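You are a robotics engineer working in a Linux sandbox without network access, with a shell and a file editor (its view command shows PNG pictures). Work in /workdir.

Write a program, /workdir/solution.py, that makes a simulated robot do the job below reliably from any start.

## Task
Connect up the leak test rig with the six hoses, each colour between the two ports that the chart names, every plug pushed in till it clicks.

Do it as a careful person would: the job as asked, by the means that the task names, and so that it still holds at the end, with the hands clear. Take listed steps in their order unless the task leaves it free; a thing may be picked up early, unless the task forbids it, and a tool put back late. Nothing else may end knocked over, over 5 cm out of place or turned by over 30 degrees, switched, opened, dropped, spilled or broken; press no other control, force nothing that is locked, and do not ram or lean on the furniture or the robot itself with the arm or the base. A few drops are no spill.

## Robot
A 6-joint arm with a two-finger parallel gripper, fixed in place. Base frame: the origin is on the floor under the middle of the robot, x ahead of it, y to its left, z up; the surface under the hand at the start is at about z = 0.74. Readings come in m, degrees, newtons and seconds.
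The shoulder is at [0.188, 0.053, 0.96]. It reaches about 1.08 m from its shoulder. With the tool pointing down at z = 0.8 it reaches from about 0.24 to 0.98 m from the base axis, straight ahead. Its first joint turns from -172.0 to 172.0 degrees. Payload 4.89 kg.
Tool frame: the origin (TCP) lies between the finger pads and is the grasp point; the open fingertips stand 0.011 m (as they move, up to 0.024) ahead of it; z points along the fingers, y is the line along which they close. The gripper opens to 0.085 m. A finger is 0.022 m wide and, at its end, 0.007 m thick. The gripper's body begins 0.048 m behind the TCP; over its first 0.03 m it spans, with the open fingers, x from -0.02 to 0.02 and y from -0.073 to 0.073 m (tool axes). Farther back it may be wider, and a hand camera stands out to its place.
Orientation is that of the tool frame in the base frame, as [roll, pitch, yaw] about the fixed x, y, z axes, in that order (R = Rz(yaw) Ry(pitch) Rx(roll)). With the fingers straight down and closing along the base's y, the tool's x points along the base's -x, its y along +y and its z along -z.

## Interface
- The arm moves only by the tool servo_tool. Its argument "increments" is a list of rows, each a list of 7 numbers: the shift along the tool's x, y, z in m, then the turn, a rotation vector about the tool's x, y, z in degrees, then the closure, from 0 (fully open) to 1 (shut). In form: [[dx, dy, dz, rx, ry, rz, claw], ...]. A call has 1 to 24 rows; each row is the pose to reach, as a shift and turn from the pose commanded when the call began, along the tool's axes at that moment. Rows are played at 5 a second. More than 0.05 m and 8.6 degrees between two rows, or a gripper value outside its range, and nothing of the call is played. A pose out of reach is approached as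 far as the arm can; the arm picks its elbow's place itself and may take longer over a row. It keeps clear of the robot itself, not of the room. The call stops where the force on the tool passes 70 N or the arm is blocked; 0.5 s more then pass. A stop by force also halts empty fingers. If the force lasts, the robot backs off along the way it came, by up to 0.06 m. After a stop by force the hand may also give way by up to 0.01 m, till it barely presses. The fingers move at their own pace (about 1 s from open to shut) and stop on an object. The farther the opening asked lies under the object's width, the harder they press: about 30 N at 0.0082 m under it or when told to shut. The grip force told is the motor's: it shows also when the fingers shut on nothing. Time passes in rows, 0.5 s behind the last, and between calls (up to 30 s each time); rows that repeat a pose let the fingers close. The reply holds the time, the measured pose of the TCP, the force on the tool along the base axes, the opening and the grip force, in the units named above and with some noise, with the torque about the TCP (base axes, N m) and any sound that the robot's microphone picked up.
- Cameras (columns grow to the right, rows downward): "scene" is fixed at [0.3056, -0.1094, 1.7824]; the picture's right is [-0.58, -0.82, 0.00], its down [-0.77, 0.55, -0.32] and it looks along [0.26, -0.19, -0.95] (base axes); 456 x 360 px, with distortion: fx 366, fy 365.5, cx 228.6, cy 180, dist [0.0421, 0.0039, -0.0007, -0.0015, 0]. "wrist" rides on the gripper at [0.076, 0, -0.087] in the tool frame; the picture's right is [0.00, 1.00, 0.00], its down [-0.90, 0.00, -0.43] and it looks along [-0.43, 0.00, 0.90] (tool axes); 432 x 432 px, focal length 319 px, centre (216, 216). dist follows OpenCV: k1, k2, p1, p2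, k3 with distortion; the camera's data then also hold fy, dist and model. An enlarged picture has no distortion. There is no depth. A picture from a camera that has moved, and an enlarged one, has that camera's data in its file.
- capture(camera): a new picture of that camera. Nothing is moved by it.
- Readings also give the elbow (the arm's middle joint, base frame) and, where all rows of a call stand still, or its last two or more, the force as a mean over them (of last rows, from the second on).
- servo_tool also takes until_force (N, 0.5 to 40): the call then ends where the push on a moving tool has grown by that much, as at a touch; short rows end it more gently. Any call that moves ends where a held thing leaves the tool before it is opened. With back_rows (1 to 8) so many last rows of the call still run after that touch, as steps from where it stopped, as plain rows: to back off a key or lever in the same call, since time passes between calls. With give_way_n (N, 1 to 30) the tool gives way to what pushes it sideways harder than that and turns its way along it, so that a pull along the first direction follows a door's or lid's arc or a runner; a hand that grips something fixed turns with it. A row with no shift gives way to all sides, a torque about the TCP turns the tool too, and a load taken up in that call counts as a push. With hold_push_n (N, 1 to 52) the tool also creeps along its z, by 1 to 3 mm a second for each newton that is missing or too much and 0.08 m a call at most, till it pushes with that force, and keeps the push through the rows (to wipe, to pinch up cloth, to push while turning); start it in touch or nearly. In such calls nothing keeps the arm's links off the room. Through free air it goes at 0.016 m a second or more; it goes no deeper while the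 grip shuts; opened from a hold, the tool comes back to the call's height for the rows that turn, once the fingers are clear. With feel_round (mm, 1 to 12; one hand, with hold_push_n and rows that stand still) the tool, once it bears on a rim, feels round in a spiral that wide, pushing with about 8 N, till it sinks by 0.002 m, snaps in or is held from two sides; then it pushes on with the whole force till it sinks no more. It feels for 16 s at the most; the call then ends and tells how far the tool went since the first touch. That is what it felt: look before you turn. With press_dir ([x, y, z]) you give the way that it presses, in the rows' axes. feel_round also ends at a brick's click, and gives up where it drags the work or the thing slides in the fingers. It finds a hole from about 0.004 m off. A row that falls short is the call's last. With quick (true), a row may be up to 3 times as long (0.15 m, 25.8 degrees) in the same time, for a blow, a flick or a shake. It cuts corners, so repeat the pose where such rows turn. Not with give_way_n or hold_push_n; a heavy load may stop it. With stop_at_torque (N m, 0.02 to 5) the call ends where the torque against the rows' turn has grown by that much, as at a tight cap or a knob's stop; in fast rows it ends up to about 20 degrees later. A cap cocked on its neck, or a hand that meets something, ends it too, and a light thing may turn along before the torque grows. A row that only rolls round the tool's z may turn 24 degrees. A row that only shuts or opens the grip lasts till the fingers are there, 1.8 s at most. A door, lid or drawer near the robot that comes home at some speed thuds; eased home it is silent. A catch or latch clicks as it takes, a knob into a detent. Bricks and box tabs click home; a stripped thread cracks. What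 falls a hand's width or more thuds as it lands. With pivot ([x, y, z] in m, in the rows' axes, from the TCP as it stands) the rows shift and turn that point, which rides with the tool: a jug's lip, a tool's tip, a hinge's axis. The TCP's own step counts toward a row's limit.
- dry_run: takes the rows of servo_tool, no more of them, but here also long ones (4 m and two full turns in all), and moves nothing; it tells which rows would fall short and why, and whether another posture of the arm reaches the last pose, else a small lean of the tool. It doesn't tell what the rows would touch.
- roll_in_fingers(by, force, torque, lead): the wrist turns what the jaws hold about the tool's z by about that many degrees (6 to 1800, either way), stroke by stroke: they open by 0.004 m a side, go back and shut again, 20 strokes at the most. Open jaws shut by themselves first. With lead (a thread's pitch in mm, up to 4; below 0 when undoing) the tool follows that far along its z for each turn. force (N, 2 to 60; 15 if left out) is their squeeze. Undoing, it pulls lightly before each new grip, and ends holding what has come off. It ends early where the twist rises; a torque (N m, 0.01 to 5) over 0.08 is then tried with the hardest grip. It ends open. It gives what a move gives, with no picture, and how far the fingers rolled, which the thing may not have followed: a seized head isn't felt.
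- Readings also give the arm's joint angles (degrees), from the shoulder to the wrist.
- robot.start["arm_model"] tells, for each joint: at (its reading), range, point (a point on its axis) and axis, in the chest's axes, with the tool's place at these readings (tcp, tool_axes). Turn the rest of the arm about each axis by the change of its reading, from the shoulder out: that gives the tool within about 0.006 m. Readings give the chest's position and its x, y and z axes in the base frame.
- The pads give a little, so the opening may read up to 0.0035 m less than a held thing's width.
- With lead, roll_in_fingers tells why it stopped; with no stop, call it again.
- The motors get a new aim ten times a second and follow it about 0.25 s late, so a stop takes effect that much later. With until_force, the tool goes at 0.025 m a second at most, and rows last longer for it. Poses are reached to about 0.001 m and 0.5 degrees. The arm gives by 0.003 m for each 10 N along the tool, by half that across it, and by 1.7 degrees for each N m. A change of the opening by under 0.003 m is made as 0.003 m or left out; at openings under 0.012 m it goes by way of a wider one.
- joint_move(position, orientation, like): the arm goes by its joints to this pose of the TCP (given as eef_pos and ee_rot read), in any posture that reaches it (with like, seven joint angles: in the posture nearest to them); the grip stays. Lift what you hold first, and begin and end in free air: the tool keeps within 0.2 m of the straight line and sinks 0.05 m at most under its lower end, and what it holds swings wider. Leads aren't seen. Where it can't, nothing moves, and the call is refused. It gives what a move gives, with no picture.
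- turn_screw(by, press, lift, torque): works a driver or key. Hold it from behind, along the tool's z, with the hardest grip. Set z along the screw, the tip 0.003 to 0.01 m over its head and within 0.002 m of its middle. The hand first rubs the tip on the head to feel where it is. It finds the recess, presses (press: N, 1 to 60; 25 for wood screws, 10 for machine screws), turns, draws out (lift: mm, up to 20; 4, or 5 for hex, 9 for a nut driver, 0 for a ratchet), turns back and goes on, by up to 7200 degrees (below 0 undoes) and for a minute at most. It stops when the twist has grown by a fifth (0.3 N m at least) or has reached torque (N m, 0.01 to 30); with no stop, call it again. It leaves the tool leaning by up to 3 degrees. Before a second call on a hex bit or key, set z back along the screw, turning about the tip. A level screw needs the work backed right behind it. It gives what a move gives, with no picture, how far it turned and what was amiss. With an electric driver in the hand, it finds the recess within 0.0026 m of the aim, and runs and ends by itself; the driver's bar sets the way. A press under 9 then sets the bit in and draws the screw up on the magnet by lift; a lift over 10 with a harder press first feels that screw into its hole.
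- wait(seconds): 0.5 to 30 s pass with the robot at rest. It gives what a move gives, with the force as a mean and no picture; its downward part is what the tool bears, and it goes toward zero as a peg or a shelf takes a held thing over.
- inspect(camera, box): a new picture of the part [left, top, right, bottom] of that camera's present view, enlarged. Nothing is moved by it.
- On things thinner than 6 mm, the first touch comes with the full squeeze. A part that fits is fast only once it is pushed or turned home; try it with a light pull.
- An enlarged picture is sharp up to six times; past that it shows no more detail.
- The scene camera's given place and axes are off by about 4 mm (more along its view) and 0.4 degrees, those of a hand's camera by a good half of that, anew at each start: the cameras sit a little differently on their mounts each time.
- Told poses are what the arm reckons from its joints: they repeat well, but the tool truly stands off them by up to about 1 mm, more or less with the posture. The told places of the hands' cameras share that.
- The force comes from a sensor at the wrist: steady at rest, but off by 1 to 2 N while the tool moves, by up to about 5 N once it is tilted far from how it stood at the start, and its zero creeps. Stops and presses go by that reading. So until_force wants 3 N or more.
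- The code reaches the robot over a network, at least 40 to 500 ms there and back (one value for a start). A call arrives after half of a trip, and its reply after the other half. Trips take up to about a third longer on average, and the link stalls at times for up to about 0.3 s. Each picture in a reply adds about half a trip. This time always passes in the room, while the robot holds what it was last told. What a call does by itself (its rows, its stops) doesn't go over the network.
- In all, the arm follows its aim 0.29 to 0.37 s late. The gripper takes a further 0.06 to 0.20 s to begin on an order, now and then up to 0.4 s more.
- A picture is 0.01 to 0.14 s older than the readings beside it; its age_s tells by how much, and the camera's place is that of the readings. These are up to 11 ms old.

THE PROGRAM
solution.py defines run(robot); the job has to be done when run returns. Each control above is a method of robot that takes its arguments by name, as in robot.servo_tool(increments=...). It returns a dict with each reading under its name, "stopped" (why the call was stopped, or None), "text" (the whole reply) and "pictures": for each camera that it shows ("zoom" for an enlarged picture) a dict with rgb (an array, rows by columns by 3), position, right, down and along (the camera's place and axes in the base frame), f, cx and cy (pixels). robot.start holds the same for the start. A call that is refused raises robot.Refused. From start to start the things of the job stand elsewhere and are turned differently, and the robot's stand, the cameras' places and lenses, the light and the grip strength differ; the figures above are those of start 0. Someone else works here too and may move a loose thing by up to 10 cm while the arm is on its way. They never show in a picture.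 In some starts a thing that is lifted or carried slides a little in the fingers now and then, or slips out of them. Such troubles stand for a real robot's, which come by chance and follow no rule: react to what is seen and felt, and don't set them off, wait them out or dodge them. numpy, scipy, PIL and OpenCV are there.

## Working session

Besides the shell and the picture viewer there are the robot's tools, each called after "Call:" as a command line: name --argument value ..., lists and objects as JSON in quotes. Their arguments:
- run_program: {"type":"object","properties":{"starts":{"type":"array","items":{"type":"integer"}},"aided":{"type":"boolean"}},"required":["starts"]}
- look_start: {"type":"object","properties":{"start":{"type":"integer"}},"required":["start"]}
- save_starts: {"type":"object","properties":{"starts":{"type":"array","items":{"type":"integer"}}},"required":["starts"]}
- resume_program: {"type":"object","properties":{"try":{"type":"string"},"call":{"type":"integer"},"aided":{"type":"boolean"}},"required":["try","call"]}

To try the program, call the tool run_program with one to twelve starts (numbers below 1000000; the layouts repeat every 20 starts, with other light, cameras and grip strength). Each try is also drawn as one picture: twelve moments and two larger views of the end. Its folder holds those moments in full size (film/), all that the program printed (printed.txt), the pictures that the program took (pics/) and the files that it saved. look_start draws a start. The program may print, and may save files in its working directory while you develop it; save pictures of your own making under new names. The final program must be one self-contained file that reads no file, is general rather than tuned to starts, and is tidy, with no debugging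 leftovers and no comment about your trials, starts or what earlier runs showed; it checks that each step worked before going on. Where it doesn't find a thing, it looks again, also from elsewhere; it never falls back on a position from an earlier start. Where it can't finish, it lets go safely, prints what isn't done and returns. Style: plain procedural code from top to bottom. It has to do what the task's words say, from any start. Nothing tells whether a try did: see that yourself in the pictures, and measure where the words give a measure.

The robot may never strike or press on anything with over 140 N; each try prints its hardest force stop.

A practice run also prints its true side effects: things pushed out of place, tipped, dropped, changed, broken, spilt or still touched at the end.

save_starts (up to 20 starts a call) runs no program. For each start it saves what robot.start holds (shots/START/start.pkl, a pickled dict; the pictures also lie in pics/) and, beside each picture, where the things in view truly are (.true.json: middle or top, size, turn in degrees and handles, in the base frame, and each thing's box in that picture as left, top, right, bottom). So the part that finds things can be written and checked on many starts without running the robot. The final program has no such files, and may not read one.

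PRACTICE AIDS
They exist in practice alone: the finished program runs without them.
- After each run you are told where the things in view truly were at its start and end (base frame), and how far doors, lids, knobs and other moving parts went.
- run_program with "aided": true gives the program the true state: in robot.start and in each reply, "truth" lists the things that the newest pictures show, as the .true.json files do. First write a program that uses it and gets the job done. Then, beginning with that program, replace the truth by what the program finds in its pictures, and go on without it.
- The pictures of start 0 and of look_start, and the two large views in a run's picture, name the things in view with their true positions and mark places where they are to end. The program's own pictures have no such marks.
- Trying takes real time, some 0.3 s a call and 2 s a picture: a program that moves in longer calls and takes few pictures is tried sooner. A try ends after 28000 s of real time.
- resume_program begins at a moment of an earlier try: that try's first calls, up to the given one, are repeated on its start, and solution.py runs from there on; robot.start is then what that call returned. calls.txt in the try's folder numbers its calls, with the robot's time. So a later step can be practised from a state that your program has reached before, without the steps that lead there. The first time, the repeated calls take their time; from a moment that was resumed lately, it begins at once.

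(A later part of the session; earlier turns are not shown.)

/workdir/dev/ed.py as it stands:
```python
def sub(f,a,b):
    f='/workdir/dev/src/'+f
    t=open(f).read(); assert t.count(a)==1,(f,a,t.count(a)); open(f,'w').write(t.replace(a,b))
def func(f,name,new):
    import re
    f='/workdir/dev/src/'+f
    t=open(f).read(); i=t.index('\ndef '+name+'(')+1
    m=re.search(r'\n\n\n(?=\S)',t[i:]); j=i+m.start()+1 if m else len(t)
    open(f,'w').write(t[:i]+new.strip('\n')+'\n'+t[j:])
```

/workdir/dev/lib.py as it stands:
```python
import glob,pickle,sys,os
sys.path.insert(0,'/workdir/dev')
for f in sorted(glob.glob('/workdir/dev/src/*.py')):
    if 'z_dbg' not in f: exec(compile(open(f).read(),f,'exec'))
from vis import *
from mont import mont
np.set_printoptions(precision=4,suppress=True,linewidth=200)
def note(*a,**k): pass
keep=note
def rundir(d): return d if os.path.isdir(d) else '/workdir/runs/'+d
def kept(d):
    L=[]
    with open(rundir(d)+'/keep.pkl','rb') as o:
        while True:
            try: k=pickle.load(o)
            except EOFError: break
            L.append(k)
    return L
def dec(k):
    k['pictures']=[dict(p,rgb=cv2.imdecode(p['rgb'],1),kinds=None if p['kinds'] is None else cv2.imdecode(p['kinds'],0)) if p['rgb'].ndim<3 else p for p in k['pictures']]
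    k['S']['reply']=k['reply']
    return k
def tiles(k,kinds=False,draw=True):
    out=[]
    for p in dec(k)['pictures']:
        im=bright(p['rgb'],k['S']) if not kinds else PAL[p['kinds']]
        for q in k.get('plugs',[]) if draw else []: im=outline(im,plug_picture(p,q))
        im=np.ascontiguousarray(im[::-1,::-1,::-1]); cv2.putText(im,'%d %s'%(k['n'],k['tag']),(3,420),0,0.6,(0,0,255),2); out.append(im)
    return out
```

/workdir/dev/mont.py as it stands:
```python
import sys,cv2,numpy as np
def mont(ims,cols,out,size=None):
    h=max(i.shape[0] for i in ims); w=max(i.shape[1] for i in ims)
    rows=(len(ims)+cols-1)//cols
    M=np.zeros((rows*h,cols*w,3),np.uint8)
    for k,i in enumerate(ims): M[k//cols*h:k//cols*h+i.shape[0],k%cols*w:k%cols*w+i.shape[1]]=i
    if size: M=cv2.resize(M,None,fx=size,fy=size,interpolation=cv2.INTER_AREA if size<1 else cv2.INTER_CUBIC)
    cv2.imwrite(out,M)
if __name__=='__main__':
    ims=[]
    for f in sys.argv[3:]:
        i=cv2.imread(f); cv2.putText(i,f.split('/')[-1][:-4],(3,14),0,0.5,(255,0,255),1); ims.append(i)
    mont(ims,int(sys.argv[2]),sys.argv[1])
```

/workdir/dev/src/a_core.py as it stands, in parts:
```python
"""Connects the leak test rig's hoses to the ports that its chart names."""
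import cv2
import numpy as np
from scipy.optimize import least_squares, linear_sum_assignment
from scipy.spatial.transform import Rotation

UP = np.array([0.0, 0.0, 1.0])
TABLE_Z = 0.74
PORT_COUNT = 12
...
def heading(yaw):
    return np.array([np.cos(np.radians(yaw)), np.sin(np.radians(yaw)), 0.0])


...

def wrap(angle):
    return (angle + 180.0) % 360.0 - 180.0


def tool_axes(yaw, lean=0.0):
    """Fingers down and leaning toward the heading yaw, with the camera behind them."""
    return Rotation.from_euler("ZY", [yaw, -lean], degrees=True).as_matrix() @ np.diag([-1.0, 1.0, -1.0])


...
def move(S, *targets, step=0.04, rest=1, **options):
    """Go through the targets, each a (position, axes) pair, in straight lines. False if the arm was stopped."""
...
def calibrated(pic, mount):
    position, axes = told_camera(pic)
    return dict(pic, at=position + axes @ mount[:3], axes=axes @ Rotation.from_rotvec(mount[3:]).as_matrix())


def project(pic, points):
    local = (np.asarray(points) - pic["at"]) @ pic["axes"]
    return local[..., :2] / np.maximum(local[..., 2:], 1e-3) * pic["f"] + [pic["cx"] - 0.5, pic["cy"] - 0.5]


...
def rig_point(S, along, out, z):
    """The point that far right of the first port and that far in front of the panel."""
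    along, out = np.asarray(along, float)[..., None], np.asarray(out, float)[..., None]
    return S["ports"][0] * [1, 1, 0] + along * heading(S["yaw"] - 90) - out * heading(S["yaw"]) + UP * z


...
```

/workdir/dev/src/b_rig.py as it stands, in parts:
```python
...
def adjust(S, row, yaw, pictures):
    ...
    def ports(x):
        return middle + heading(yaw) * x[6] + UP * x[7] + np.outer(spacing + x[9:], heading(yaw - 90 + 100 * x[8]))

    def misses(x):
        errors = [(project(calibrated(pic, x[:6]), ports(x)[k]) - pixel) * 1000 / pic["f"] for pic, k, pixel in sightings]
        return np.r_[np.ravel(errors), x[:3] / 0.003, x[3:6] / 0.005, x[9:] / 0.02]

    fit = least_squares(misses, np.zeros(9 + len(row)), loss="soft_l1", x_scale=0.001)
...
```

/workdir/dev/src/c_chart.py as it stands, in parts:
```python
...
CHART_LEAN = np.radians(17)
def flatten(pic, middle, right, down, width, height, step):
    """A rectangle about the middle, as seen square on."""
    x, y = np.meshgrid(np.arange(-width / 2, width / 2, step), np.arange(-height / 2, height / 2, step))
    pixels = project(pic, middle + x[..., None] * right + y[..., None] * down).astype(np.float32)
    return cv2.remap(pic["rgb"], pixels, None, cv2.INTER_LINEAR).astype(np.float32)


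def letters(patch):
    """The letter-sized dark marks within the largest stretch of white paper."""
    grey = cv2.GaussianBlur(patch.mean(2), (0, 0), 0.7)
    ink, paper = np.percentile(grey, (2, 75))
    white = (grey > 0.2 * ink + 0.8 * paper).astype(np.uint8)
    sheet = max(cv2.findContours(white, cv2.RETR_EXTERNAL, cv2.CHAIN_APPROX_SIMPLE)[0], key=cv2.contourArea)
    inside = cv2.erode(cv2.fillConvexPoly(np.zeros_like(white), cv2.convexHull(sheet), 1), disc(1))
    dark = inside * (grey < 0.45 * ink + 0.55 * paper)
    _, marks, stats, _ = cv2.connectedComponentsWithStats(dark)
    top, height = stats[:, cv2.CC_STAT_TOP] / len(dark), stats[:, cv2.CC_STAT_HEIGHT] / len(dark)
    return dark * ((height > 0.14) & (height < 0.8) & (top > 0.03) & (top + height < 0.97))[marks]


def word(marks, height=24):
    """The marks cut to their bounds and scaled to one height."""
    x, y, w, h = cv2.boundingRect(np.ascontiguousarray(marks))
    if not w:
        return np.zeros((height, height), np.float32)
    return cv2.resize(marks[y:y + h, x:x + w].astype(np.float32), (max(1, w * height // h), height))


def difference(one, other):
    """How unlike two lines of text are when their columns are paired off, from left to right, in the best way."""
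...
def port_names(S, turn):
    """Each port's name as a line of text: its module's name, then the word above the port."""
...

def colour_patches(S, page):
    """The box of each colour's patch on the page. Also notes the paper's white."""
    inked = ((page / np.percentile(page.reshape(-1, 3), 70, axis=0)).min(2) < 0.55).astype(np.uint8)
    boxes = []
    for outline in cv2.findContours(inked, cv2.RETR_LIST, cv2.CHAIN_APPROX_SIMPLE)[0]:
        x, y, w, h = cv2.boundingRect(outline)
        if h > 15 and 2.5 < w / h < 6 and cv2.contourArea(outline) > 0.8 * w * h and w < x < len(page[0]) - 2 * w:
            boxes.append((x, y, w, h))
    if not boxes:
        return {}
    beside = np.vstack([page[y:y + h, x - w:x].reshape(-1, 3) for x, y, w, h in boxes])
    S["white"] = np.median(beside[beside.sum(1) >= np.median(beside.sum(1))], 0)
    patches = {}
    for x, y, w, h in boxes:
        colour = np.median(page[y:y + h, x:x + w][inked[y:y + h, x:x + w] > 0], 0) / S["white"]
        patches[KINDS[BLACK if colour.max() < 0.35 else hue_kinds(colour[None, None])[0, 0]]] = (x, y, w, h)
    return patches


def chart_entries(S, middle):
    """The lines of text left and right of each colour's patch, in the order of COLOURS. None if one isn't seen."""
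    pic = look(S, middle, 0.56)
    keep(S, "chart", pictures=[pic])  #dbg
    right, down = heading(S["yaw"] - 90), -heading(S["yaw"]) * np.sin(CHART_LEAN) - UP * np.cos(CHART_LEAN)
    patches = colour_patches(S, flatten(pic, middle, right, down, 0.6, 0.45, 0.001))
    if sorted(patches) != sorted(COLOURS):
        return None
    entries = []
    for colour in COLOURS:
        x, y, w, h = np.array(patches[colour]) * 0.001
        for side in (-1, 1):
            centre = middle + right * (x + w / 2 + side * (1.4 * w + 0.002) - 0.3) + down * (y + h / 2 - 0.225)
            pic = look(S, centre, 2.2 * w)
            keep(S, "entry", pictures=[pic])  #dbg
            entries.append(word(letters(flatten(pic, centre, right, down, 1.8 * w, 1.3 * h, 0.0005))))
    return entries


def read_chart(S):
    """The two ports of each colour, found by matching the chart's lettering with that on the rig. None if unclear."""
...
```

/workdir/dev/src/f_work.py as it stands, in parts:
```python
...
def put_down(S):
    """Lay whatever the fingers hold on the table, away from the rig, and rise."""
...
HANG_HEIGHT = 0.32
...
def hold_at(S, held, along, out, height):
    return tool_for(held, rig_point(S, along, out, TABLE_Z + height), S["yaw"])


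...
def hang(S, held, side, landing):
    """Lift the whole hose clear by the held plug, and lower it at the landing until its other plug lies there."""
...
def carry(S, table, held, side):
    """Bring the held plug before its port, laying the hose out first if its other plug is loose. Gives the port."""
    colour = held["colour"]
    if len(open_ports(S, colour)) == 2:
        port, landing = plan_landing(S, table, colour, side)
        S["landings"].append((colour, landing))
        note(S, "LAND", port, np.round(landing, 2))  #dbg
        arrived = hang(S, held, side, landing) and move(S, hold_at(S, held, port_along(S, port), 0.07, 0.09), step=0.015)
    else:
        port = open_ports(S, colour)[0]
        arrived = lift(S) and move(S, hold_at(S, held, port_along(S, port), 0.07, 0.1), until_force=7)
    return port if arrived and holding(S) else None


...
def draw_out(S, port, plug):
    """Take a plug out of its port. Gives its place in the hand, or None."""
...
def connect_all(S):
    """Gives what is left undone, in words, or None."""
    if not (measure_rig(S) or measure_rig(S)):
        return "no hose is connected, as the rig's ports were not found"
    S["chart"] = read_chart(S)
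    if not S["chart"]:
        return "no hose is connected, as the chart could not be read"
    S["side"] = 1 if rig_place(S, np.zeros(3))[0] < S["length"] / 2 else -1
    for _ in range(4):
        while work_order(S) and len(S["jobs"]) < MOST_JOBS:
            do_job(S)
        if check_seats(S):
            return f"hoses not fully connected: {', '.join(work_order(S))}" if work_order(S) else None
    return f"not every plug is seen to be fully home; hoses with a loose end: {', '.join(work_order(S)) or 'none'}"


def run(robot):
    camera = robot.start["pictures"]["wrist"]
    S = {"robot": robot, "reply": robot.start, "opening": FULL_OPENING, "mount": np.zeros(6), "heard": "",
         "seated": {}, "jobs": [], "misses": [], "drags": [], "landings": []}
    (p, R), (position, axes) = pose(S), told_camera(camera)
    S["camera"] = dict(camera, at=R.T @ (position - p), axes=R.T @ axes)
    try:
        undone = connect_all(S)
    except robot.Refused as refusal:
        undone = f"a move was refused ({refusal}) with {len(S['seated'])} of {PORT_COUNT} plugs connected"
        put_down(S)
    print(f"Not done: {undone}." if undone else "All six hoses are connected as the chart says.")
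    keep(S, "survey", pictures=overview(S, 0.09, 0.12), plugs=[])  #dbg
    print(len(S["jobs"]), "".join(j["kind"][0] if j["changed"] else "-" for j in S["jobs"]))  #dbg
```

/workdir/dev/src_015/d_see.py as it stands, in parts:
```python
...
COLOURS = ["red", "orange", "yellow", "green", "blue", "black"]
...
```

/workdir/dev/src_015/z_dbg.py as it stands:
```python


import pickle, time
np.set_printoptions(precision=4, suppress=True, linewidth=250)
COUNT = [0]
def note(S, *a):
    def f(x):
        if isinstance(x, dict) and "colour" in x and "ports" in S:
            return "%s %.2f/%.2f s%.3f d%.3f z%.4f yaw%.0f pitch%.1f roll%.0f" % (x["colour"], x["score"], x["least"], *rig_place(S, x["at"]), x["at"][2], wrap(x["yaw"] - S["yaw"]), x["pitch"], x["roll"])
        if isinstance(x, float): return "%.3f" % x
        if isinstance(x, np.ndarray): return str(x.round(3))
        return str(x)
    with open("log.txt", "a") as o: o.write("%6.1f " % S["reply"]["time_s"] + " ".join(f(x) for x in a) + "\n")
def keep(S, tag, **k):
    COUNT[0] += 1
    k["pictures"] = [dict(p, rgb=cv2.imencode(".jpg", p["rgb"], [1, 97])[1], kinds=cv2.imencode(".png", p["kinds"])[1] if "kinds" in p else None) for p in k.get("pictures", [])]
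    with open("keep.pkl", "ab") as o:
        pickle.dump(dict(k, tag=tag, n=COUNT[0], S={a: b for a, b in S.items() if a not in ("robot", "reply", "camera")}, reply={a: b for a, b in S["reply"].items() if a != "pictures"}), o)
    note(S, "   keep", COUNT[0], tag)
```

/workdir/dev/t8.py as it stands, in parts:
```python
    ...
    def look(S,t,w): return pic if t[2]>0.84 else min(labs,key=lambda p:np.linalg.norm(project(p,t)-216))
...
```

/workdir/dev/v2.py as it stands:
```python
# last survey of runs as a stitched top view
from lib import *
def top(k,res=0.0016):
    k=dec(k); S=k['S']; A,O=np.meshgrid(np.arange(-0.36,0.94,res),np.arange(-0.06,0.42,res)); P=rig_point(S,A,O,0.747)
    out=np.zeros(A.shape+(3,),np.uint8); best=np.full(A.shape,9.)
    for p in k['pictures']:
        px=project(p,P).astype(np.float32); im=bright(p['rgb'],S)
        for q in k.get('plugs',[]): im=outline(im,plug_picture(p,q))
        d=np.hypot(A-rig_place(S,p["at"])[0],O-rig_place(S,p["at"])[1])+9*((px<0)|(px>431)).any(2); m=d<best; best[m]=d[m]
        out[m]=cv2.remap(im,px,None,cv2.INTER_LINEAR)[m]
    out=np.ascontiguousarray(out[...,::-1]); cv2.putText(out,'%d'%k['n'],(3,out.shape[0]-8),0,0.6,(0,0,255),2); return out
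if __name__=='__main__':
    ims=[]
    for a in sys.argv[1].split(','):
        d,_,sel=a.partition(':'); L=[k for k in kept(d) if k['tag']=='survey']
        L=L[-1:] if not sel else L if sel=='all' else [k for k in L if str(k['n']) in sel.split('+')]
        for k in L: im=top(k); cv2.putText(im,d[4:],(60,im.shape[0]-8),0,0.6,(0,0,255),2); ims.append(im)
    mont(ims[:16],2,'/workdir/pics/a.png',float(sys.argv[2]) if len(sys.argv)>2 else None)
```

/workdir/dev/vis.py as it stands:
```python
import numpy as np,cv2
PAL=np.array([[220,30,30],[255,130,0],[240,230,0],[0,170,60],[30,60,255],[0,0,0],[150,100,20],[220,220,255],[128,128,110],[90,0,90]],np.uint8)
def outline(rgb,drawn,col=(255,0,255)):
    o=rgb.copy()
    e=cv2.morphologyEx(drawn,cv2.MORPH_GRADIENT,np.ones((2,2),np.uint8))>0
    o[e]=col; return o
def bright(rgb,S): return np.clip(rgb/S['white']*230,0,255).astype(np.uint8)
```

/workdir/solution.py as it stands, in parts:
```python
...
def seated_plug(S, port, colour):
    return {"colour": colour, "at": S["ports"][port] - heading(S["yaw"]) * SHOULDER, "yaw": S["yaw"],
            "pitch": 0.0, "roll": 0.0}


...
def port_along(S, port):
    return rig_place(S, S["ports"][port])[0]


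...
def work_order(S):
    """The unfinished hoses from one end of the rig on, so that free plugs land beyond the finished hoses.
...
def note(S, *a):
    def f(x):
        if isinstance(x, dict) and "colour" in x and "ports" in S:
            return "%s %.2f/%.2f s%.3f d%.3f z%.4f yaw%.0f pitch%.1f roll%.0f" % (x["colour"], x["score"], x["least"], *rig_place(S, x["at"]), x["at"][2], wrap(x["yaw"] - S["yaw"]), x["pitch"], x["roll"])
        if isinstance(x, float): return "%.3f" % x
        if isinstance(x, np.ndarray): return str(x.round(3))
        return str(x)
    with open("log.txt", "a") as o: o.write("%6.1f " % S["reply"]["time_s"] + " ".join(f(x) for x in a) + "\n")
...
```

```bash
grep -E "GAP|ACT|down|shut" /workdir/runs/019_start20/log.txt | cut -c1-260
```

```text
2893.3 GAP 4 3.000 [{'centre': [0.706, -0.172, 0.779], 'yaw': -90.0, 'tilt': 92, 'foot_top_z': [0.769, 0.79]}]
2904.0 down [ 0.275  0.4   -0.442]
2905.7 shut 0.014 36.600
2910.2 ACT 4 0 -0.102 0.000 
2915.1 GAP 4 3.500 [{'centre': [0.707, -0.172, 0.779], 'yaw': -91.0, 'tilt': 92, 'foot_top_z': [0.769, 0.79]}]
2925.7 down [0.747 0.149 0.571]
2927.5 shut 0.014 37.100
2932.3 ACT 4 6 6.198 0.100 
2936.9 ACT 4 12 11.798 0.800 
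2941.6 ACT 4 0 2.498 0.600 
2947.2 GAP 4 2.500 [{'centre': [0.707, -0.172, 0.779], 'yaw': -91.0, 'tilt': 92, 'foot_top_z': [0.769, 0.79]}]
2957.8 down [ 0.579 -0.446  0.409]
2959.6 shut 0.014 36.400
2964.1 ACT 4 -3 0.100 0.000 
2968.7 ACT 4 0 -0.300 0.000 
2974.2 GAP 4 3.000 [{'centre': [0.707, -0.172, 0.779], 'yaw': -91.0, 'tilt': 92, 'foot_top_z': [0.769, 0.79]}]
2984.6 down [-0.016  0.328 -0.364]
2986.4 shut 0.014 36.800
2990.9 ACT 4 -6 -1.801 -0.100 
2995.5 ACT 4 0 -1.602 -0.100 
3000.6 GAP 4 2.500 [{'centre': [0.707, -0.172, 0.779], 'yaw': -91.0, 'tilt': 92, 'foot_top_z': [0.769, 0.79]}]
3011.0 down [ 0.074 -0.471  0.13 ]
3012.9 shut 0.014 37.000
3017.7 ACT 4 12 9.501 0.300 
3022.4 ACT 4 0 -0.300 0.000 
3028.0 GAP 5 1.500 [{'centre': [0.708, -0.231, 0.78], 'yaw': -90.0, 'tilt': 90, 'foot_top_z': [0.773, 0.787]}]
3038.6 down [-0.515  0.077 -0.851]
3040.6 shut 0.016 37.100
3045.1 ACT 5 0 0.699 0.000 
3050.1 GAP 5 1.500 [{'centre': [0.708, -0.231, 0.78], 'yaw': -90.0, 'tilt': 90, 'foot_top_z': [0.773, 0.787]}]
3060.7 down [-0.076 -0.122 -0.762]
3062.4 shut 0.016 36.600
3067.0 ACT 5 -6 -5.100 -0.100 
3071.6 ACT 5 0 0.200 -0.100 
3077.4 GAP 5 1.500 [{'centre': [0.707, -0.231, 0.78], 'yaw': -90.0, 'tilt': 90, 'foot_top_z': [0.773, 0.787]}]
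3088.0 down [-0.404  0.377 -0.053]
3089.8 shut 0.016 36.900
3094.9 ACT 5 18 16.599 0.800 
3099.8 ACT 5 0 -0.400 0.300 
3104.9 GAP 4 2.500 [{'centre': [0.707, -0.172, 0.779], 'yaw': -92.0, 'tilt': 92, 'foot_top_z': [0.769, 0.79]}]
3107.7 GAP 5 2.000 [{'centre': [0.707, -0.231, 0.78], 'yaw': -90.0, 'tilt': 91, 'foot_top_z': [0.772, 0.787]}]
```

```bash
cd /workdir/dev; cp -r src src_018; python3 - <<'E'
from ed import *
sub('a_core.py','"""Connects the leak test rig\'s hoses to the ports that its chart names."""','''"""Connects the leak test rig's hoses to the ports that its chart names.

The wrist camera finds the ports and reads the chart. Then, plug by plug, the robot surveys the table, moves aside what
is in the way, takes the plug, lines it up by sight and touch, and pushes it in till it clicks.

S is the dict of all that is known so far. Places on the table are often given in the rig's own terms: "along" it to
the right from its first port, and "out" from its front panel.
"""''')
sub('c_chart.py','white = (grey > 0.2 * ink + 0.8 * paper)','white = (grey >= ink + 0.8 * (paper - ink))')
sub('b_rig.py','''        errors = [(project(calibrated(pic, x[:6]), ports(x)[k]) - pixel) * 1000 / pic["f"] for pic, k, pixel in sightings]
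''','''        errors = [(project(calibrated(pic, x[:6]), ports(x)[k]) - pixel) * 1000 / pic["f"]
                  for pic, k, pixel in sightings]
''')
sub('f_work.py','''        arrived = hang(S, held, side, landing) and move(S, hold_at(S, held, port_along(S, port), 0.07, 0.09), step=0.015)
''','''        arrived = (hang(S, held, side, landing)
                   and move(S, hold_at(S, held, port_along(S, port), 0.07, 0.09), step=0.015))
''')
sub('f_work.py','''        undone = f"a move was refused ({refusal}) with {len(S['seated'])} of {PORT_COUNT} plugs connected"
        put_down(S)
''','''        undone = f"a move was refused ({refusal}) with {len(S['seated'])} of {PORT_COUNT} plugs connected"
    if "ports" in S:
        put_down(S)
        move(S, (rig_point(S, S["length"] / 2, 0.2, TABLE_Z + HANG_HEIGHT), tool_axes(S["yaw"])))
''')
sub('f_work.py','''    return f"not every plug is seen to be fully home; hoses with a loose end: {', '.join(work_order(S)) or 'none'}"''',
'''    return f"not every plug is seen to be fully home; hoses with a loose end: {', '.join(work_order(S)) or 'none'}"''')
E
python3 build.py final; awk 'length>120{print FILENAME": "FNR": "length}' /workdir/solution.py
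python3 - <<'E'
import ast,re
t=open('/workdir/solution.py').read(); T=ast.parse(t)
names=[n.name for n in T.body if isinstance(n,ast.FunctionDef)]+[x.id for n in T.body if isinstance(n,ast.Assign) for tg in n.targets for x in ast.walk(tg) if isinstance(x,ast.Name)]
print('unused',[n for n in names if len(re.findall(r'\b'+n+r'\b',t))<2])
for f in ast.walk(T):
    if isinstance(f,ast.FunctionDef):
        loads={x.id for x in ast.walk(f) if isinstance(x,ast.Name) and isinstance(x.ctx,ast.Load)}
        un={x.id for x in ast.walk(f) if isinstance(x,ast.Name) and isinstance(x.ctx,ast.Store)}|{a.arg for a in f.args.args}
        if un-loads-{'_'}: print(f.name,un-loads-{'_'})
print([n.name for n in T.body if isinstance(n,ast.FunctionDef) and not ast.get_docstring(n)])
E
cat > x5.py <<'E'
_see = see_seat
_done = []
def see_seat(S, port, colour):
    if port == 7 and "out" not in _done:
        _done.append("out")
        held = draw_out(S, port, seated_plug(S, port, colour)); put_down(S); S["seated"][port] = colour
        note(S, "PULLED")
    plug = _see(S, port, colour)
    if port in (2, 9) and port not in _done:
        _done.append(port)
        plug = dict(plug, at=plug["at"] - heading(S["yaw"]) * 0.003)
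    return plug
E
python3 build.py x5.py
```

```text
1267 lines
unused ['wrap', 'run']
['unit', 'heading', 'yaw_of', 'wrap', 'pose', 'row_to', 'shift', 'set_fingers', 'reaches', 'told_camera', 'calibrated', 'project', 'on_plane', 'rig_place', 'measure_rig', 'disc', 'plug_axis', 'seated_plug', 'plug_area', 'weigh', 'kinds_at', 'open_ports', 'port_along', 'loose_plugs', 'beyond_ends', 'overreach', 'misses_at', 'first_port', 'holding', 'above', 'best_grip', 'let_go', 'held_plug', 'hold_at', 'lift', 'pushback', 'ease_to', 'tip_depth', 'connect', 'park', 'run']
1339 lines
```

Call:
run_program --starts '[34,38,39]' --aided true

```text
start 34: the program ran to its end; ended at 1804 s after 1030 calls; force stops 0; side effects: none; picture: runs/020_start34/film.png
truly, at the start (base frame, m): red hose middle [0.692, -0.118, 0.744]; red hose plug middle [0.766, -0.037, 0.747], turned -59.0 degrees; red hose plug middle [0.795, -0.081, 0.747], turned -54.0 degrees; yellow hose middle [0.666, -0.297, 0.744]; yellow hose plug middle [0.769, -0.255, 0.747], turned -84.0 degrees; yellow hose plug middle [0.774, -0.323, 0.747], turned -87.0 degrees; blue hose middle [0.729, 0.029, 0.744]; blue hose plug middle [0.831, 0.069, 0.747], turned -85.0 degrees; blue hose plug middle [0.836, 0.006, 0.747], turned -85.0 degrees; green hose middle [0.714, -0.262, 0.749]; green hose plug middle [0.816, -0.314, 0.747], turned 80.0 degrees; green hose plug middle [0.822, -0.228, 0.747], turned 90.0 degrees; orange hose middle [0.624, -0.529, 0.744]; orange hose plug middle [0.735, -0.525, 0.747], turned -105.0 degrees; orange hose plug middle [0.718, -0.587, 0.747], turned -105.0 degrees; black hose middle [0.627, -0.429, 0.744]
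truly, at the end (base frame, m): red hose middle [0.758, -0.057, 0.764]; red hose plug middle [0.857, 0.019, 0.78], turned -89.0 degrees; red hose plug middle [0.857, -0.135, 0.78], turned -90.0 degrees; yellow hose middle [0.756, -0.105, 0.765]; yellow hose plug middle [0.857, -0.039, 0.78], turned -90.0 degrees; yellow hose plug middle [0.857, -0.173, 0.78], turned -90.0 degrees; blue hose middle [0.765, -0.182, 0.769]; blue hose plug middle [0.857, -0.078, 0.78], turned -89.0 degrees; blue hose plug middle [0.857, -0.289, 0.78], turned -91.0 degrees; green hose middle [0.753, -0.279, 0.772]; green hose plug middle [0.857, -0.327, 0.78], turned 90.0 degrees; green hose plug middle [0.857, -0.231, 0.78], turned 90.0 degrees; orange hose middle [0.754, -0.424, 0.767]; orange hose plug middle [0.857, -0.366, 0.78], turned -88.0 degrees; orange hose plug middle [0.857, -0.481, 0.78], turned -90.0 degrees; black hose middle [0.754, -0.47, 0.768]
All six hoses are connected as the chart says.
16 pccpccccpccccccc

start 38: the program ran to its end; ended at 1828 s after 1038 calls; force stops 0; side effects: none; picture: runs/020_start38/film.png
truly, at the start (base frame, m): red hose middle [0.664, 0.132, 0.744]; red hose plug middle [0.775, 0.127, 0.747], turned -109.0 degrees; red hose plug middle [0.753, 0.067, 0.747], turned -109.0 degrees; yellow hose middle [0.611, -0.161, 0.746]; yellow hose plug middle [0.704, -0.102, 0.747], turned -75.0 degrees; yellow hose plug middle [0.721, -0.164, 0.747], turned -74.0 degrees; blue hose middle [0.574, 0.237, 0.745]; blue hose plug middle [0.677, 0.2, 0.747], turned -127.0 degrees; blue hose plug middle [0.636, 0.144, 0.748], turned -129.0 degrees; green hose middle [0.678, -0.023, 0.744]; green hose plug middle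 [0.78, 0.018, 0.747], turned -85.0 degrees; green hose plug middle [0.786, -0.045, 0.747], turned -85.0 degrees; orange hose middle [0.627, -0.413, 0.744]; orange hose plug middle [0.73, -0.374, 0.747], turned -86.0 degrees; orange hose plug middle [0.734, -0.438, 0.747], turned -86.0 degrees; black hose middle [0.583, -0.213, 0.746]
truly, at the end (base frame, m): red hose middle [0.708, 0.093, 0.764]; red hose plug middle [0.807, 0.169, 0.78], turned -89.0 degrees; red hose plug middle [0.807, 0.016, 0.78], turned -92.0 degrees; yellow hose middle [0.706, 0.046, 0.765]; yellow hose plug middle [0.807, 0.111, 0.78], turned -89.0 degrees; yellow hose plug middle [0.807, -0.022, 0.78], turned -91.0 degrees; blue hose middle [0.715, -0.032, 0.768]; blue hose plug middle [0.807, 0.072, 0.78], turned -88.0 degrees; blue hose plug middle [0.807, -0.138, 0.78], turned -92.0 degrees; green hose middle [0.703, -0.129, 0.768]; green hose plug middle [0.807, -0.081, 0.78], turned -90.0 degrees; green hose plug middle [0.807, -0.177, 0.78], turned -91.0 degrees; orange hose middle [0.704, -0.273, 0.767]; orange hose plug middle [0.807, -0.216, 0.78], turned -88.0 degrees; orange hose plug middle [0.807, -0.331, 0.78], turned -90.0 degrees; black hose middle [0.704, -0.32, 0.766]
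All six hoses are connected as the chart says.
16 ppccccpccccccccc

start 39: the program ran to its end; ended at 1926 s after 1145 calls; force stops 0; side effects: none; picture: runs/020_start39/film.png
truly, at the start (base frame, m): red hose middle [0.635, -0.013, 0.744]; red hose plug middle [0.742, -0.041, 0.747], turned -122.0 degrees; red hose plug middle [0.708, -0.096, 0.747], turned -122.0 degrees; yellow hose middle [0.613, -0.368, 0.744]; yellow hose plug middle [0.718, -0.334, 0.747], turned -89.0 degrees; yellow hose plug middle [0.719, -0.398, 0.747], turned -89.0 degrees; blue hose middle [0.509, -0.125, 0.744]; blue hose plug middle [0.597, -0.06, 0.747], turned -70.0 degrees; blue hose plug middle [0.619, -0.12, 0.747], turned -70.0 degrees; green hose middle [0.566, -0.277, 0.744]; green hose plug middle [0.654, -0.211, 0.747], turned -70.0 degrees; green hose plug middle [0.676, -0.271, 0.747], turned -70.0 degrees; orange hose middle [0.579, -0.625, 0.744]; orange hose plug middle [0.683, -0.588, 0.747], turned -87.0 degrees; orange hose plug middle [0.686, -0.652, 0.747], turned -87.0 degrees; black hose middle [0.63, -0.5, 0.744]
truly, at the end (base frame, m): red hose middle [0.658, -0.107, 0.764]; red hose plug middle [0.757, -0.031, 0.78], turned -89.0 degrees; red hose plug middle [0.757, -0.184, 0.78], turned -90.0 degrees; yellow hose middle [0.656, -0.154, 0.768]; yellow hose plug middle [0.757, -0.089, 0.78], turned -89.0 degrees; yellow hose plug middle [0.758, -0.223, 0.78], turned -90.0 degrees; blue hose middle [0.665, -0.231, 0.769]; blue hose plug middle [0.757, -0.127, 0.78], turned -89.0 degrees; blue hose plug middle [0.757, -0.338, 0.78], turned -92.0 degrees; green hose middle [0.654, -0.327, 0.768]; green hose plug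 middle [0.758, -0.281, 0.78], turned -90.0 degrees; green hose plug middle [0.757, -0.376, 0.78], turned -92.0 degrees; orange hose middle [0.655, -0.473, 0.767]; orange hose plug middle [0.757, -0.415, 0.78], turned -88.0 degrees; orange hose plug middle [0.757, -0.531, 0.78], turned -90.0 degrees; black hose middle [0.654, -0.519, 0.768]
All six hoses are connected as the chart says.
17 pccpccccpcccccccc
```

```bash
cd /workdir/dev; R=020_start34,020_start38,020_start39; python3 sm.py $R -f | cut -c1-420; grep -il "blocked\|leant" /workdir/runs/020*/*.txt; for r in 34 38 39; do grep -E "RESEAT|PULLED|pull|push" /workdir/runs/020_start$r/log.txt | tail -9 | cut -c1-60 | tr '\n' '|'; echo; done; python3 v2.py $R 0.9
```

```text
== 020_start34
adjust 49 0.370 [ 1.605 0.275 -1.455 -0.79 -0.774 -2.992] [0.87 0.02 0.78] 0.028 0.537
names 0 3 8 10 4 1 7 5 2 6 11 9 min -0.86 margin 1.58 white 231.0 222.0 214.0
#86 connect black: 0.82/0.74 s0.584 d0.123 z0.7460 yaw-60 pitch0.5 roll12 c0.00 c0.00 | h0.80(1.8,1.6,1.0,p1) t-0.0 | h0.77(-0.0,-0.5,0.0,p0) S p13.3 pull-2.3 RESEAT 2 !POP | h0.75(2.8,1.2,-0.4,p0) t-0.3 | h0.72(0.0,-0.2,0.0,p1) S p13.0 pull-3.6 !POP PULLED  RESEAT 9 !POP | h0.81(0.6,1.6,1.0,p0) t-2.6 | h0.81(-0.0,-0.2,-1.5,p0) S p13.2 pull-2.7
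seats 0.86/1.0 0.94/1.0 0.89/1.5 0.85/1.5 0.86/1.5 0.85/1.0 0.76/1.0 -0.39/-11.0 -0.20/-9.5 -0.24/-7.5 0.86/2.0 0.86/1.5 0.92/1.0 0.88/1.0 0.86/1.0 0.94/1.0 0.90/1.5 0.87/1.5 0.88/1.0 0.86/1.5 0.77/1.0 0.81/1.0 0.88/1.5 0.87/1.0 0.92/1.5 0.87/1.0
== 020_start38
adjust 50 0.431 [ 0.319 -0.611 -1.136 -2.66 0.673 3.675] [0.819 0.17 0.781] -0.038 0.538
names 0 3 8 10 4 1 7 5 2 6 11 9 min -0.81 margin 1.74 white 255.0 255.0 254.0
#86 connect black: 0.72/0.56 s0.582 d0.115 z0.7480 yaw-56 pitch-3.0 roll8 c0.00 c0.00 | h0.79(1.8,1.0,0.2,p2) t1.3 | h0.77(0.0,-0.5,1.0,p-1) S p13.0 pull-2.6 RESEAT 2 !POP | h0.81(4.3,0.5,-1.1,p1) t1.1 | h0.80(0.0,0.2,0.5,p-1) S p12.4 pull-2.6 !POP PULLED  RESEAT 9 !POP | h0.84(3.4,0.8,-0.3,p2) t-0.2 | h0.82(0.0,0.0,-0.2,p-0) S p13.5 pull-2.3
seats 0.86/2.0 0.93/1.5 0.89/2.0 0.91/1.5 0.90/1.5 0.90/2.0 0.89/1.5 -0.29/-10.0 -0.34/-4.0 -0.33/-4.0 0.87/1.5 0.86/1.5 0.91/1.0 0.88/1.5 0.84/2.0 0.92/1.0 0.89/1.5 0.88/1.5 0.89/1.5 0.88/2.0 0.87/1.0 0.82/1.0 0.86/1.5 0.86/1.0 0.92/1.0 0.88/1.5
== 020_start39
adjust 50 0.423 [-3.809 1.405 2.048 -1.061 0.231 -2.627] [ 0.77 -0.032 0.781] 0.030 0.538
names 0 3 8 10 4 1 7 5 2 6 11 9 min -0.80 margin 1.73 white 213.0 210.0 203.0
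#73 connect orange: 0.91/0.90 s0.557 d0.093 z0.7478 yaw2 pitch-0.5 roll62 c0.00 c0.00 LAND 8 [0.4 0.18] !stop:2: the held thing left the too FAILED
#91 connect black: 0.85/0.80 s0.579 d0.129 z0.7475 yaw-63 pitch0.5 roll78 c0.00 c0.00 | h0.82(0.3,-0.1,0.7,p0) t0.1 | h0.81(-0.0,-0.2,0.2,p0) S p12.8 pull-4.5 RESEAT 2 !POP | h0.82(4.7,-0.7,-0.9,p2) t1.4 | h0.76(0.0,0.5,1.0,p0) S p13.0 pull-4.9 !POP PULLED  RESEAT 9 !POP | h0.87(2.7,-0.8,0.3,p-0) t-0.8 | h0.85(0.0,0.2,-0.5,p0) S p12.0 pull-2.3
seats 0.85/1.5 0.90/1.5 0.90/1.5 0.86/2.0 0.89/1.5 0.93/1.5 0.80/1.0 -0.46/-4.0 -0.35/-4.5 -0.24/-7.5 0.88/1.5 0.87/1.5 0.90/1.5 0.87/1.5 0.87/1.5 0.90/1.5 0.90/1.5 0.87/1.5 0.88/1.5 0.93/1.5 0.79/1.5 0.81/1.5 0.88/1.5 0.89/2.0 0.91/1.5 0.86/1.5
1540.6 RESEAT 2|1585.0 push depth 13.0 10.700 [-10.7   0.4   1.2] [0.22, 0.1|1588.1 pull 0 -3.6 depth 13.1|1623.7 PULLED|1635.3 RESEAT 9|1678.3 push depth 13.2 12.300 [-12.3   1.   -0.2] [0.23, 0.3|1679.9 pull 0 -2.7 depth 13.2|1759.0 push depth 13.1 11.299 [-11.3   1.2   1. ] [0.16, 0.2|1762.0 pull 0 -4.7 depth 13.0|
1563.6 RESEAT 2|1607.2 push depth 12.4 8.700 [-8.7  0.5  0.9] [-0.03, 0.3, 0|1610.2 pull 0 -2.6 depth 12.3|1645.0 PULLED|1657.3 RESEAT 9|1700.6 push depth 13.5 11.301 [-11.3   0.9  -0.7] [0.0, 0.31|1702.2 pull 0 -2.3 depth 13.4|1781.4 push depth 13.1 9.201 [-9.2  0.9  0.2] [0.0, 0.21, 0.|1784.3 pull 0 -2.3 depth 13.1|
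1706.3 push depth 13.0 10.100 [-10.1  -0.3   0.4] [-0.07, 0.|1710.5 pull 0 -4.9 depth 12.9|1746.1 PULLED|1756.7 RESEAT 9|1797.5 push depth 12.0 8.099 [-8.1  2.8  0. ] [-0.12, 0.13, |1801.5 pull 0 -2.3 depth 12.0|1877.8    mv 2 {'hold_push_n': 12, 'feel_round': 4, 'press_d|1884.5 push depth 13.6 10.901 [-10.9  -2.1  -1.6] [-0.15, 0.|1887.4 pull 0 -2.5 depth 13.5|
```

View /workdir/pics/a.png

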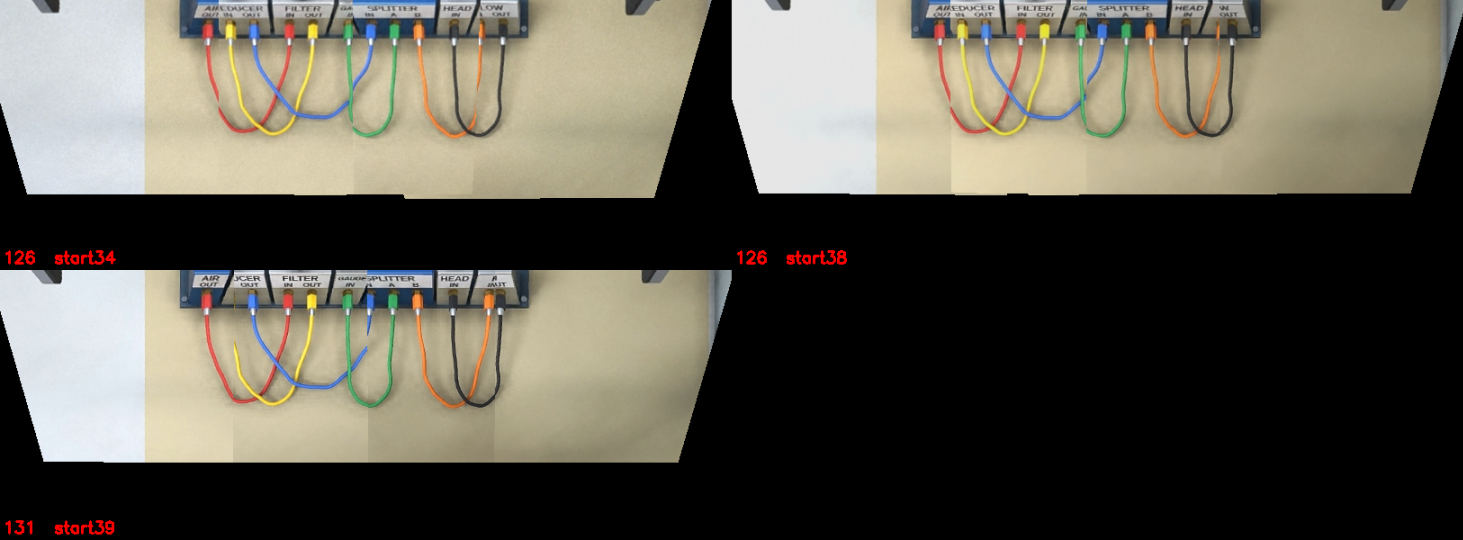

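```bash
cd /workdir/dev; cat > t13.py <<'E'
from lib import *
import lib
np.set_printoptions(precision=2)
for d in sorted(glob.glob('/workdir/runs/01[678]_*')+glob.glob('/workdir/runs/020_*')):
    K=[dec(k) for k in kept(d) if k['tag'] in('chart','entry')][:13]
    S=K[0]['S']; Q=[k['pictures'][0] for k in K]; P=[]
    lib.look=lambda *a:Q.pop(0)
    def L(patch,old=letters): P.append(np.percentile(patch.reshape(-1,3),75,axis=0)); return old(patch)
    lib.letters=L
    chart_entries(S,rig_point(S, S["length"] / 2 , -0.2, TABLE_Z + 0.25))
    P=np.array(sorted(P,key=np.sum)); t=lambda w:np.log(np.array([w[2]/w[0],w[1]/w[0]]))
    print(d[-11:],S['white'],t(S['white']),'dim half',t(np.median(P[:6],0)),'spread',np.log(P[:,2]/P[:,0])[[0,1,2,5,8,11]],'level',P[[0,5,11]].max(1))
E
python3 t13.py
```

```text
016_start13 [235. 230. 230.] [-0.02 -0.02] dim half [-0.02 -0.02] spread [-0.03 -0.02 -0.03 -0.02 -0.02 -0.02] level [209. 228. 254.]
016_start15 [225. 227. 225.] [0.   0.01] dim half [-0.01  0.  ] spread [-0.01  0.   -0.    0.   -0.01 -0.01] level [196. 219. 237.]
/016_start2 [224. 232. 223.] [-0.    0.04] dim half [-0.01  0.04] spread [-0.02 -0.02 -0.02 -0.02 -0.   -0.01] level [201. 220. 237.]
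/016_start4 [211. 208. 206.] [-0.02 -0.01] dim half [-0.03 -0.02] spread [-0.02 -0.02 -0.03 -0.03 -0.02 -0.03] level [170. 212. 242.]
/016_start7 [199. 200. 200.] [0.01 0.01] dim half [0.01 0.01] spread [0.01 0.01 0.02 0.02 0.01 0.01] level [170. 188. 220.]
/016_start8 [202. 216. 220.] [0.09 0.07] dim half [0.09 0.08] spread [0.09 0.09 0.09 0.1  0.09 0.1 ] level [190. 215. 246.]
017_start29 [207. 199. 192.] [-0.08 -0.04] dim half [-0.08 -0.04] spread [-0.08 -0.08 -0.08 -0.06 -0.07 -0.03] level [202. 214. 254.]
017_start30 [227. 217. 205.] [-0.1  -0.05] dim half [-0.11 -0.05] spread [-0.11 -0.11 -0.11 -0.11 -0.11 -0.06] level [203. 239. 255.]
017_start31 [222. 222. 216.] [-0.03  0.  ] dim half [-0.03  0.  ] spread [-0.04 -0.04 -0.03 -0.03 -0.03 -0.04] level [191. 221. 251.]
017_start32 [227. 221. 217.] [-0.05 -0.03] dim half [-0.05 -0.03] spread [-0.06 -0.06 -0.04 -0.05 -0.05 -0.05] level [205. 224. 241.]
017_start33 [193. 192. 194.] [ 0.01 -0.01] dim half [ 0.01 -0.  ] spread [0.   0.01 0.01 0.01 0.02 0.  ] level [179. 194. 220.]
017_start36 [231. 225. 217.] [-0.06 -0.03] dim half [-0.07 -0.03] spread [-0.07 -0.07 -0.08 -0.08 -0.07 -0.06] level [213. 226. 249.]
018_start20 [217. 218. 220.] [0.01 0.  ] dim half [0.01 0.  ] spread [0.02 0.03 0.02 0.   0.01 0.  ] level [191. 206. 229.]
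018_start21 [215. 222. 219.] [0.02 0.03] dim half [0.02 0.03] spread [0.02 0.02 0.02 0.02 0.02 0.  ] level [183. 227. 255.]
018_start23 [227. 230. 240.] [0.06 0.01] dim half [0.07 0.02] spread [0.06 0.06 0.07 0.05 0.05 0.02] level [206. 232. 255.]
018_start25 [216. 217. 225.] [0.04 0.  ] dim half [0.05 0.  ] spread [0.05 0.04 0.05 0.05 0.03 0.02] level [189. 217. 254.]
018_start26 [219. 216. 201.] [-0.09 -0.01] dim half [-0.08 -0.01] spread [-0.1  -0.11 -0.08 -0.08 -0.06 -0.06] level [183. 231. 255.]
018_start37 [223. 229. 223.] [0.   0.03] dim half [-0.01  0.03] spread [ 0.   -0.   -0.    0.   -0.01 -0.  ] level [210. 219. 252.]
020_start34 [231. 222. 214.] [-0.08 -0.04] dim half [-0.08 -0.04] spread [-0.08 -0.07 -0.08 -0.07 -0.07 -0.05] level [206. 247. 254.]
020_start38 [254. 254. 253.] [-0.  0.] dim half [-0.03 -0.01] spread [-0.04 -0.04 -0.03  0.    0.    0.  ] level [230. 255. 255.]
020_start39 [213. 209. 204.] [-0.04 -0.02] dim half [-0.04 -0.02] spread [-0.05 -0.05 -0.05 -0.05 -0.05 -0.05] level [197. 220. 234.]
```

```bash
cd /workdir/dev; python3 - <<'E'
from ed import *
func('c_chart.py','colour_patches','''
def colour_patches(page):
    """The box of each colour's patch on the page, or None unless there is just one of each."""
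    inked = ((page / np.percentile(page.reshape(-1, 3), 70, axis=0).clip(1)).min(2) < 0.55).astype(np.uint8)
    patches = []
    for outline in cv2.findContours(inked, cv2.RETR_LIST, cv2.CHAIN_APPROX_SIMPLE)[0]:
        x, y, w, h = cv2.boundingRect(outline)
        if h > 15 and 2.5 < w / h < 6 and cv2.contourArea(outline) > 0.8 * w * h and w < x < len(page[0]) - 2 * w:
            ink = np.median(page[y:y + h, x:x + w][inked[y:y + h, x:x + w] > 0], 0)
            ink = (ink / paper_colour(page[y:y + h, x - w:x])).astype(np.float32)
            hue, _, value = cv2.cvtColor(ink[None, None], cv2.COLOR_RGB2HSV)[0, 0]
            note(None, "patch", hue, value) if False else PATCH.append((round(float(hue)), round(float(value), 2)))  #dbg
            patches.append(((value < 0.35, (hue + 60) % 360), (x, y, w, h)))
    if sorted(dark for (dark, _), _ in patches) != [colour == "black" for colour in COLOURS]:
        return None
    return {colour: box for colour, (_, box) in zip(COLOURS, sorted(patches))}
''')
sub('c_chart.py','def colour_patches(page):','''def paper_colour(patch):
    return np.percentile(patch.reshape(-1, 3), 75, axis=0).clip(1)


def colour_patches(page):''')
sub('c_chart.py','(page / np.percentile(page.reshape(-1, 3), 70, axis=0).clip(1))','(page / paper_colour(page))')
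sub('c_chart.py','"""The box of each colour\'s patch on the page, or None unless there is just one of each."""','"""The box of each colour\'s patch on the page, told apart by the order of their hues. None if one isn\'t seen."""')
func('c_chart.py','chart_entries','''
def chart_entries(S, middle):
    """The lines of text left and right of each colour's patch, in the order of COLOURS. Also notes the white."""
    pic = look(S, middle, 0.56)
    keep(S, "chart", pictures=[pic])  #dbg
    right, down = heading(S["yaw"] - 90), -heading(S["yaw"]) * np.sin(CHART_LEAN) - UP * np.cos(CHART_LEAN)
    patches = colour_patches(flatten(pic, middle, right, down, 0.6, 0.45, 0.001))
    if patches is None:
        return None
    strips = []
    for colour in COLOURS:
        x, y, w, h = np.array(patches[colour]) * 0.001
        for side in (-1, 1):
            centre = middle + right * (x + w / 2 + side * (1.4 * w + 0.002) - 0.3) + down * (y + h / 2 - 0.225)
            pic = look(S, centre, 2.2 * w)
            keep(S, "entry", pictures=[pic])  #dbg
            strips.append(flatten(pic, centre, right, down, 1.8 * w, 1.3 * h, 0.0005))
    S["white"] = np.median(sorted(map(paper_colour, strips), key=np.sum)[:3], 0)
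    return [word(letters(strip)) for strip in strips]
''')
E
cat > t13.py <<'E'
from lib import *
import lib
np.set_printoptions(precision=2)
for d in sorted(glob.glob('/workdir/runs/01[678]_*')+glob.glob('/workdir/runs/020_*')):
    K=[dec(k) for k in kept(d) if k['tag'] in('chart','entry','label')][:20]
    out=[]
    for gain in (1,1.35,0.55):
        S=K[0]['S']; Q=[dict(k['pictures'][0],rgb=np.clip(k['pictures'][0]['rgb']*float(gain),0,255).astype(np.uint8)) for k in K]; lib.PATCH=[]
        lib.move=lambda *a,**k:0; lib.aim=lambda *a:0; lib.look=lambda *a:Q.pop(0)
        T=chart_entries(S,rig_point(S, S["length"] / 2 , -0.2, TABLE_Z + 0.25))
        if gain==1: out.append(sorted(lib.PATCH))
        if T is None: out.append(None); continue
        names=port_names(S,0); D=np.array([[difference(t,n) for n in names] for t in T]); e,p=linear_sum_assignment(D)
        out.append('%s %.3f'%(list(p)==[0,3,8,10,4,1,7,5,2,6,11,9],D[e,p].max()))
    print(d[-5:],*out)
E
python3 t13.py
```

```text
art13 [(0, 0.78), (23, 0.92), (48, 0.94), (138, 0.61), (220, 0.21), (220, 0.78)] True 0.008 True 0.008 True 0.008
art15 [(1, 0.79), (23, 0.93), (49, 0.93), (139, 0.62), (220, 0.8), (223, 0.22)] True 0.009 None True 0.009
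tart2 [(0, 0.77), (2, 0.81), (23, 0.93), (49, 0.94), (138, 0.63), (200, 0.21), (220, 0.81)] None None None
tart4 [(0, 0.75), (22, 0.92), (48, 0.93), (139, 0.59), (220, 0.77), (227, 0.21)] True 0.010 True 0.009 True 0.010
tart7 [(0, 0.76), (22, 0.93), (48, 0.93), (139, 0.61), (219, 0.21), (221, 0.8)] True 0.008 True 0.008 True 0.008
tart8 [(23, 0.9), (49, 0.92), (143, 0.6), (214, 0.21), (219, 0.79), (360, 0.75)] True 0.008 True 0.008 True 0.008
art29 [(1, 0.76), (24, 0.92), (48, 0.92), (140, 0.59), (214, 0.18), (219, 0.77)] True 0.009 True 0.008 True 0.009
art30 [(1, 0.77), (23, 0.93), (48, 0.94), (136, 0.61), (221, 0.78), (222, 0.2), (359, 0.75)] None None None
art31 [(1, 0.79), (22, 0.93), (49, 0.94), (138, 0.63), (216, 0.21), (222, 0.81), (359, 0.78)] None True 0.009 None
art32 [(0, 0.79), (23, 0.93), (49, 0.94), (138, 0.62), (220, 0.8), (227, 0.21)] True 0.009 None True 0.009
art33 [(22, 0.91), (49, 0.92), (141, 0.6), (220, 0.79), (221, 0.2), (359, 0.76)] True 0.009 True 0.010 True 0.009
art36 [(1, 0.78), (24, 0.92), (49, 0.93), (137, 0.6), (220, 0.78), (222, 0.2)] True 0.008 True 0.008 True 0.008
art20 [(22, 0.94), (48, 0.93), (139, 0.61), (216, 0.22), (221, 0.81), (360, 0.78)] True 0.007 True 0.009 True 0.007
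art21 [(0, 0.75), (23, 0.92), (49, 0.93), (140, 0.61), (215, 0.21), (221, 0.79)] True 0.007 None True 0.007
art23 [(22, 0.93), (48, 0.93), (141, 0.61), (221, 0.8), (224, 0.22), (359, 0.77)] True 0.007 True 0.008 True 0.007
art25 [(22, 0.9), (48, 0.92), (142, 0.58), (220, 0.21), (220, 0.77), (360, 0.74)] True 0.009 True 0.008 True 0.009
art26 [(1, 0.74), (2, 0.79), (23, 0.92), (48, 0.94), (137, 0.62), (220, 0.79), (258, 0.2)] None None True 0.007
art37 [(2, 0.81), (23, 0.94), (50, 0.94), (138, 0.64), (206, 0.23), (221, 0.82)] True 0.008 None True 0.008
art34 [(1, 0.74), (1, 0.77), (23, 0.93), (48, 0.93), (137, 0.61), (221, 0.8), (232, 0.2)] None None None
art38 [(1, 0.84), (23, 0.93), (51, 0.96), (137, 0.62), (217, 0.21), (219, 0.8)] True 0.008 None True 0.008
art39 [(1, 0.74), (24, 0.91), (49, 0.92), (140, 0.59), (219, 0.19), (220, 0.78)] True 0.008 True 0.008 True 0.008
```

```bash
cd /workdir/dev; python3 - <<'E'
from ed import *
func('c_chart.py','colour_patches','''
def colour_patches(page):
    """The box of each colour's patch on the page, told apart by the order of their hues. None if one isn't seen."""
    inked = (page / paper_colour(page)).min(2) < 0.55
    outlines = cv2.findContours(inked.astype(np.uint8), cv2.RETR_LIST, cv2.CHAIN_APPROX_SIMPLE)[0]
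    patches = []
    for outline in sorted(outlines, key=cv2.contourArea, reverse=True):
        x, y, w, h = cv2.boundingRect(outline)
        if h > 15 and 2.5 < w / h < 6 and cv2.contourArea(outline) > 0.8 * w * h and w < x < len(page[0]) - 2 * w:
            ink = np.median(page[y:y + h, x:x + w][inked[y:y + h, x:x + w]], 0) / paper_colour(page[y:y + h, x - w:x])
            hue, _, value = cv2.cvtColor(ink[None, None].astype(np.float32), cv2.COLOR_RGB2HSV)[0, 0]
            patches.append((value < 0.4, (hue + 60) % 360, (x, y, w, h)))
    patches = sorted(patches[:len(COLOURS)])
    widths = [box[2] for _, _, box in patches]
    if [dark for dark, _, _ in patches] != [colour == "black" for colour in COLOURS] or min(widths) < 0.7 * max(widths):
        return None
    return {colour: box for colour, (_, _, box) in zip(COLOURS, patches)}
''')
sub('a_core.py','''def wrap(angle):
    return (angle + 180.0) % 360.0 - 180.0


''','')
sub('z_dbg.py','COUNT = [0]\n','COUNT = [0]\ndef wrap(angle): return (angle + 180.0) % 360.0 - 180.0\n')
E
echo 'def wrap(angle): return (angle + 180.0) % 360.0 - 180.0' >> lib.py
sed -i '/if gain==1/d' t13.py; python3 t13.py
```

```text
art13 True 0.008 True 0.008 True 0.008
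art15 True 0.009 True 0.010 True 0.009
tart2 True 0.008 True 0.010 True 0.008
tart4 True 0.010 True 0.009 True 0.010
tart7 True 0.008 True 0.008 True 0.008
tart8 True 0.008 True 0.008 True 0.008
art29 True 0.009 True 0.008 True 0.009
art30 True 0.008 True 0.007 True 0.008
art31 True 0.008 True 0.009 True 0.008
art32 True 0.009 True 0.009 True 0.009
art33 True 0.009 True 0.010 True 0.009
art36 True 0.008 True 0.008 True 0.008
art20 True 0.007 True 0.009 True 0.007
art21 True 0.007 True 0.008 True 0.007
art23 True 0.007 True 0.008 True 0.007
art25 True 0.009 True 0.008 True 0.009
art26 True 0.007 True 0.007 True 0.007
art37 True 0.008 True 0.007 True 0.008
art34 True 0.009 True 0.008 True 0.009
art38 True 0.008 True 0.008 True 0.008
art39 True 0.008 True 0.008 True 0.008
```

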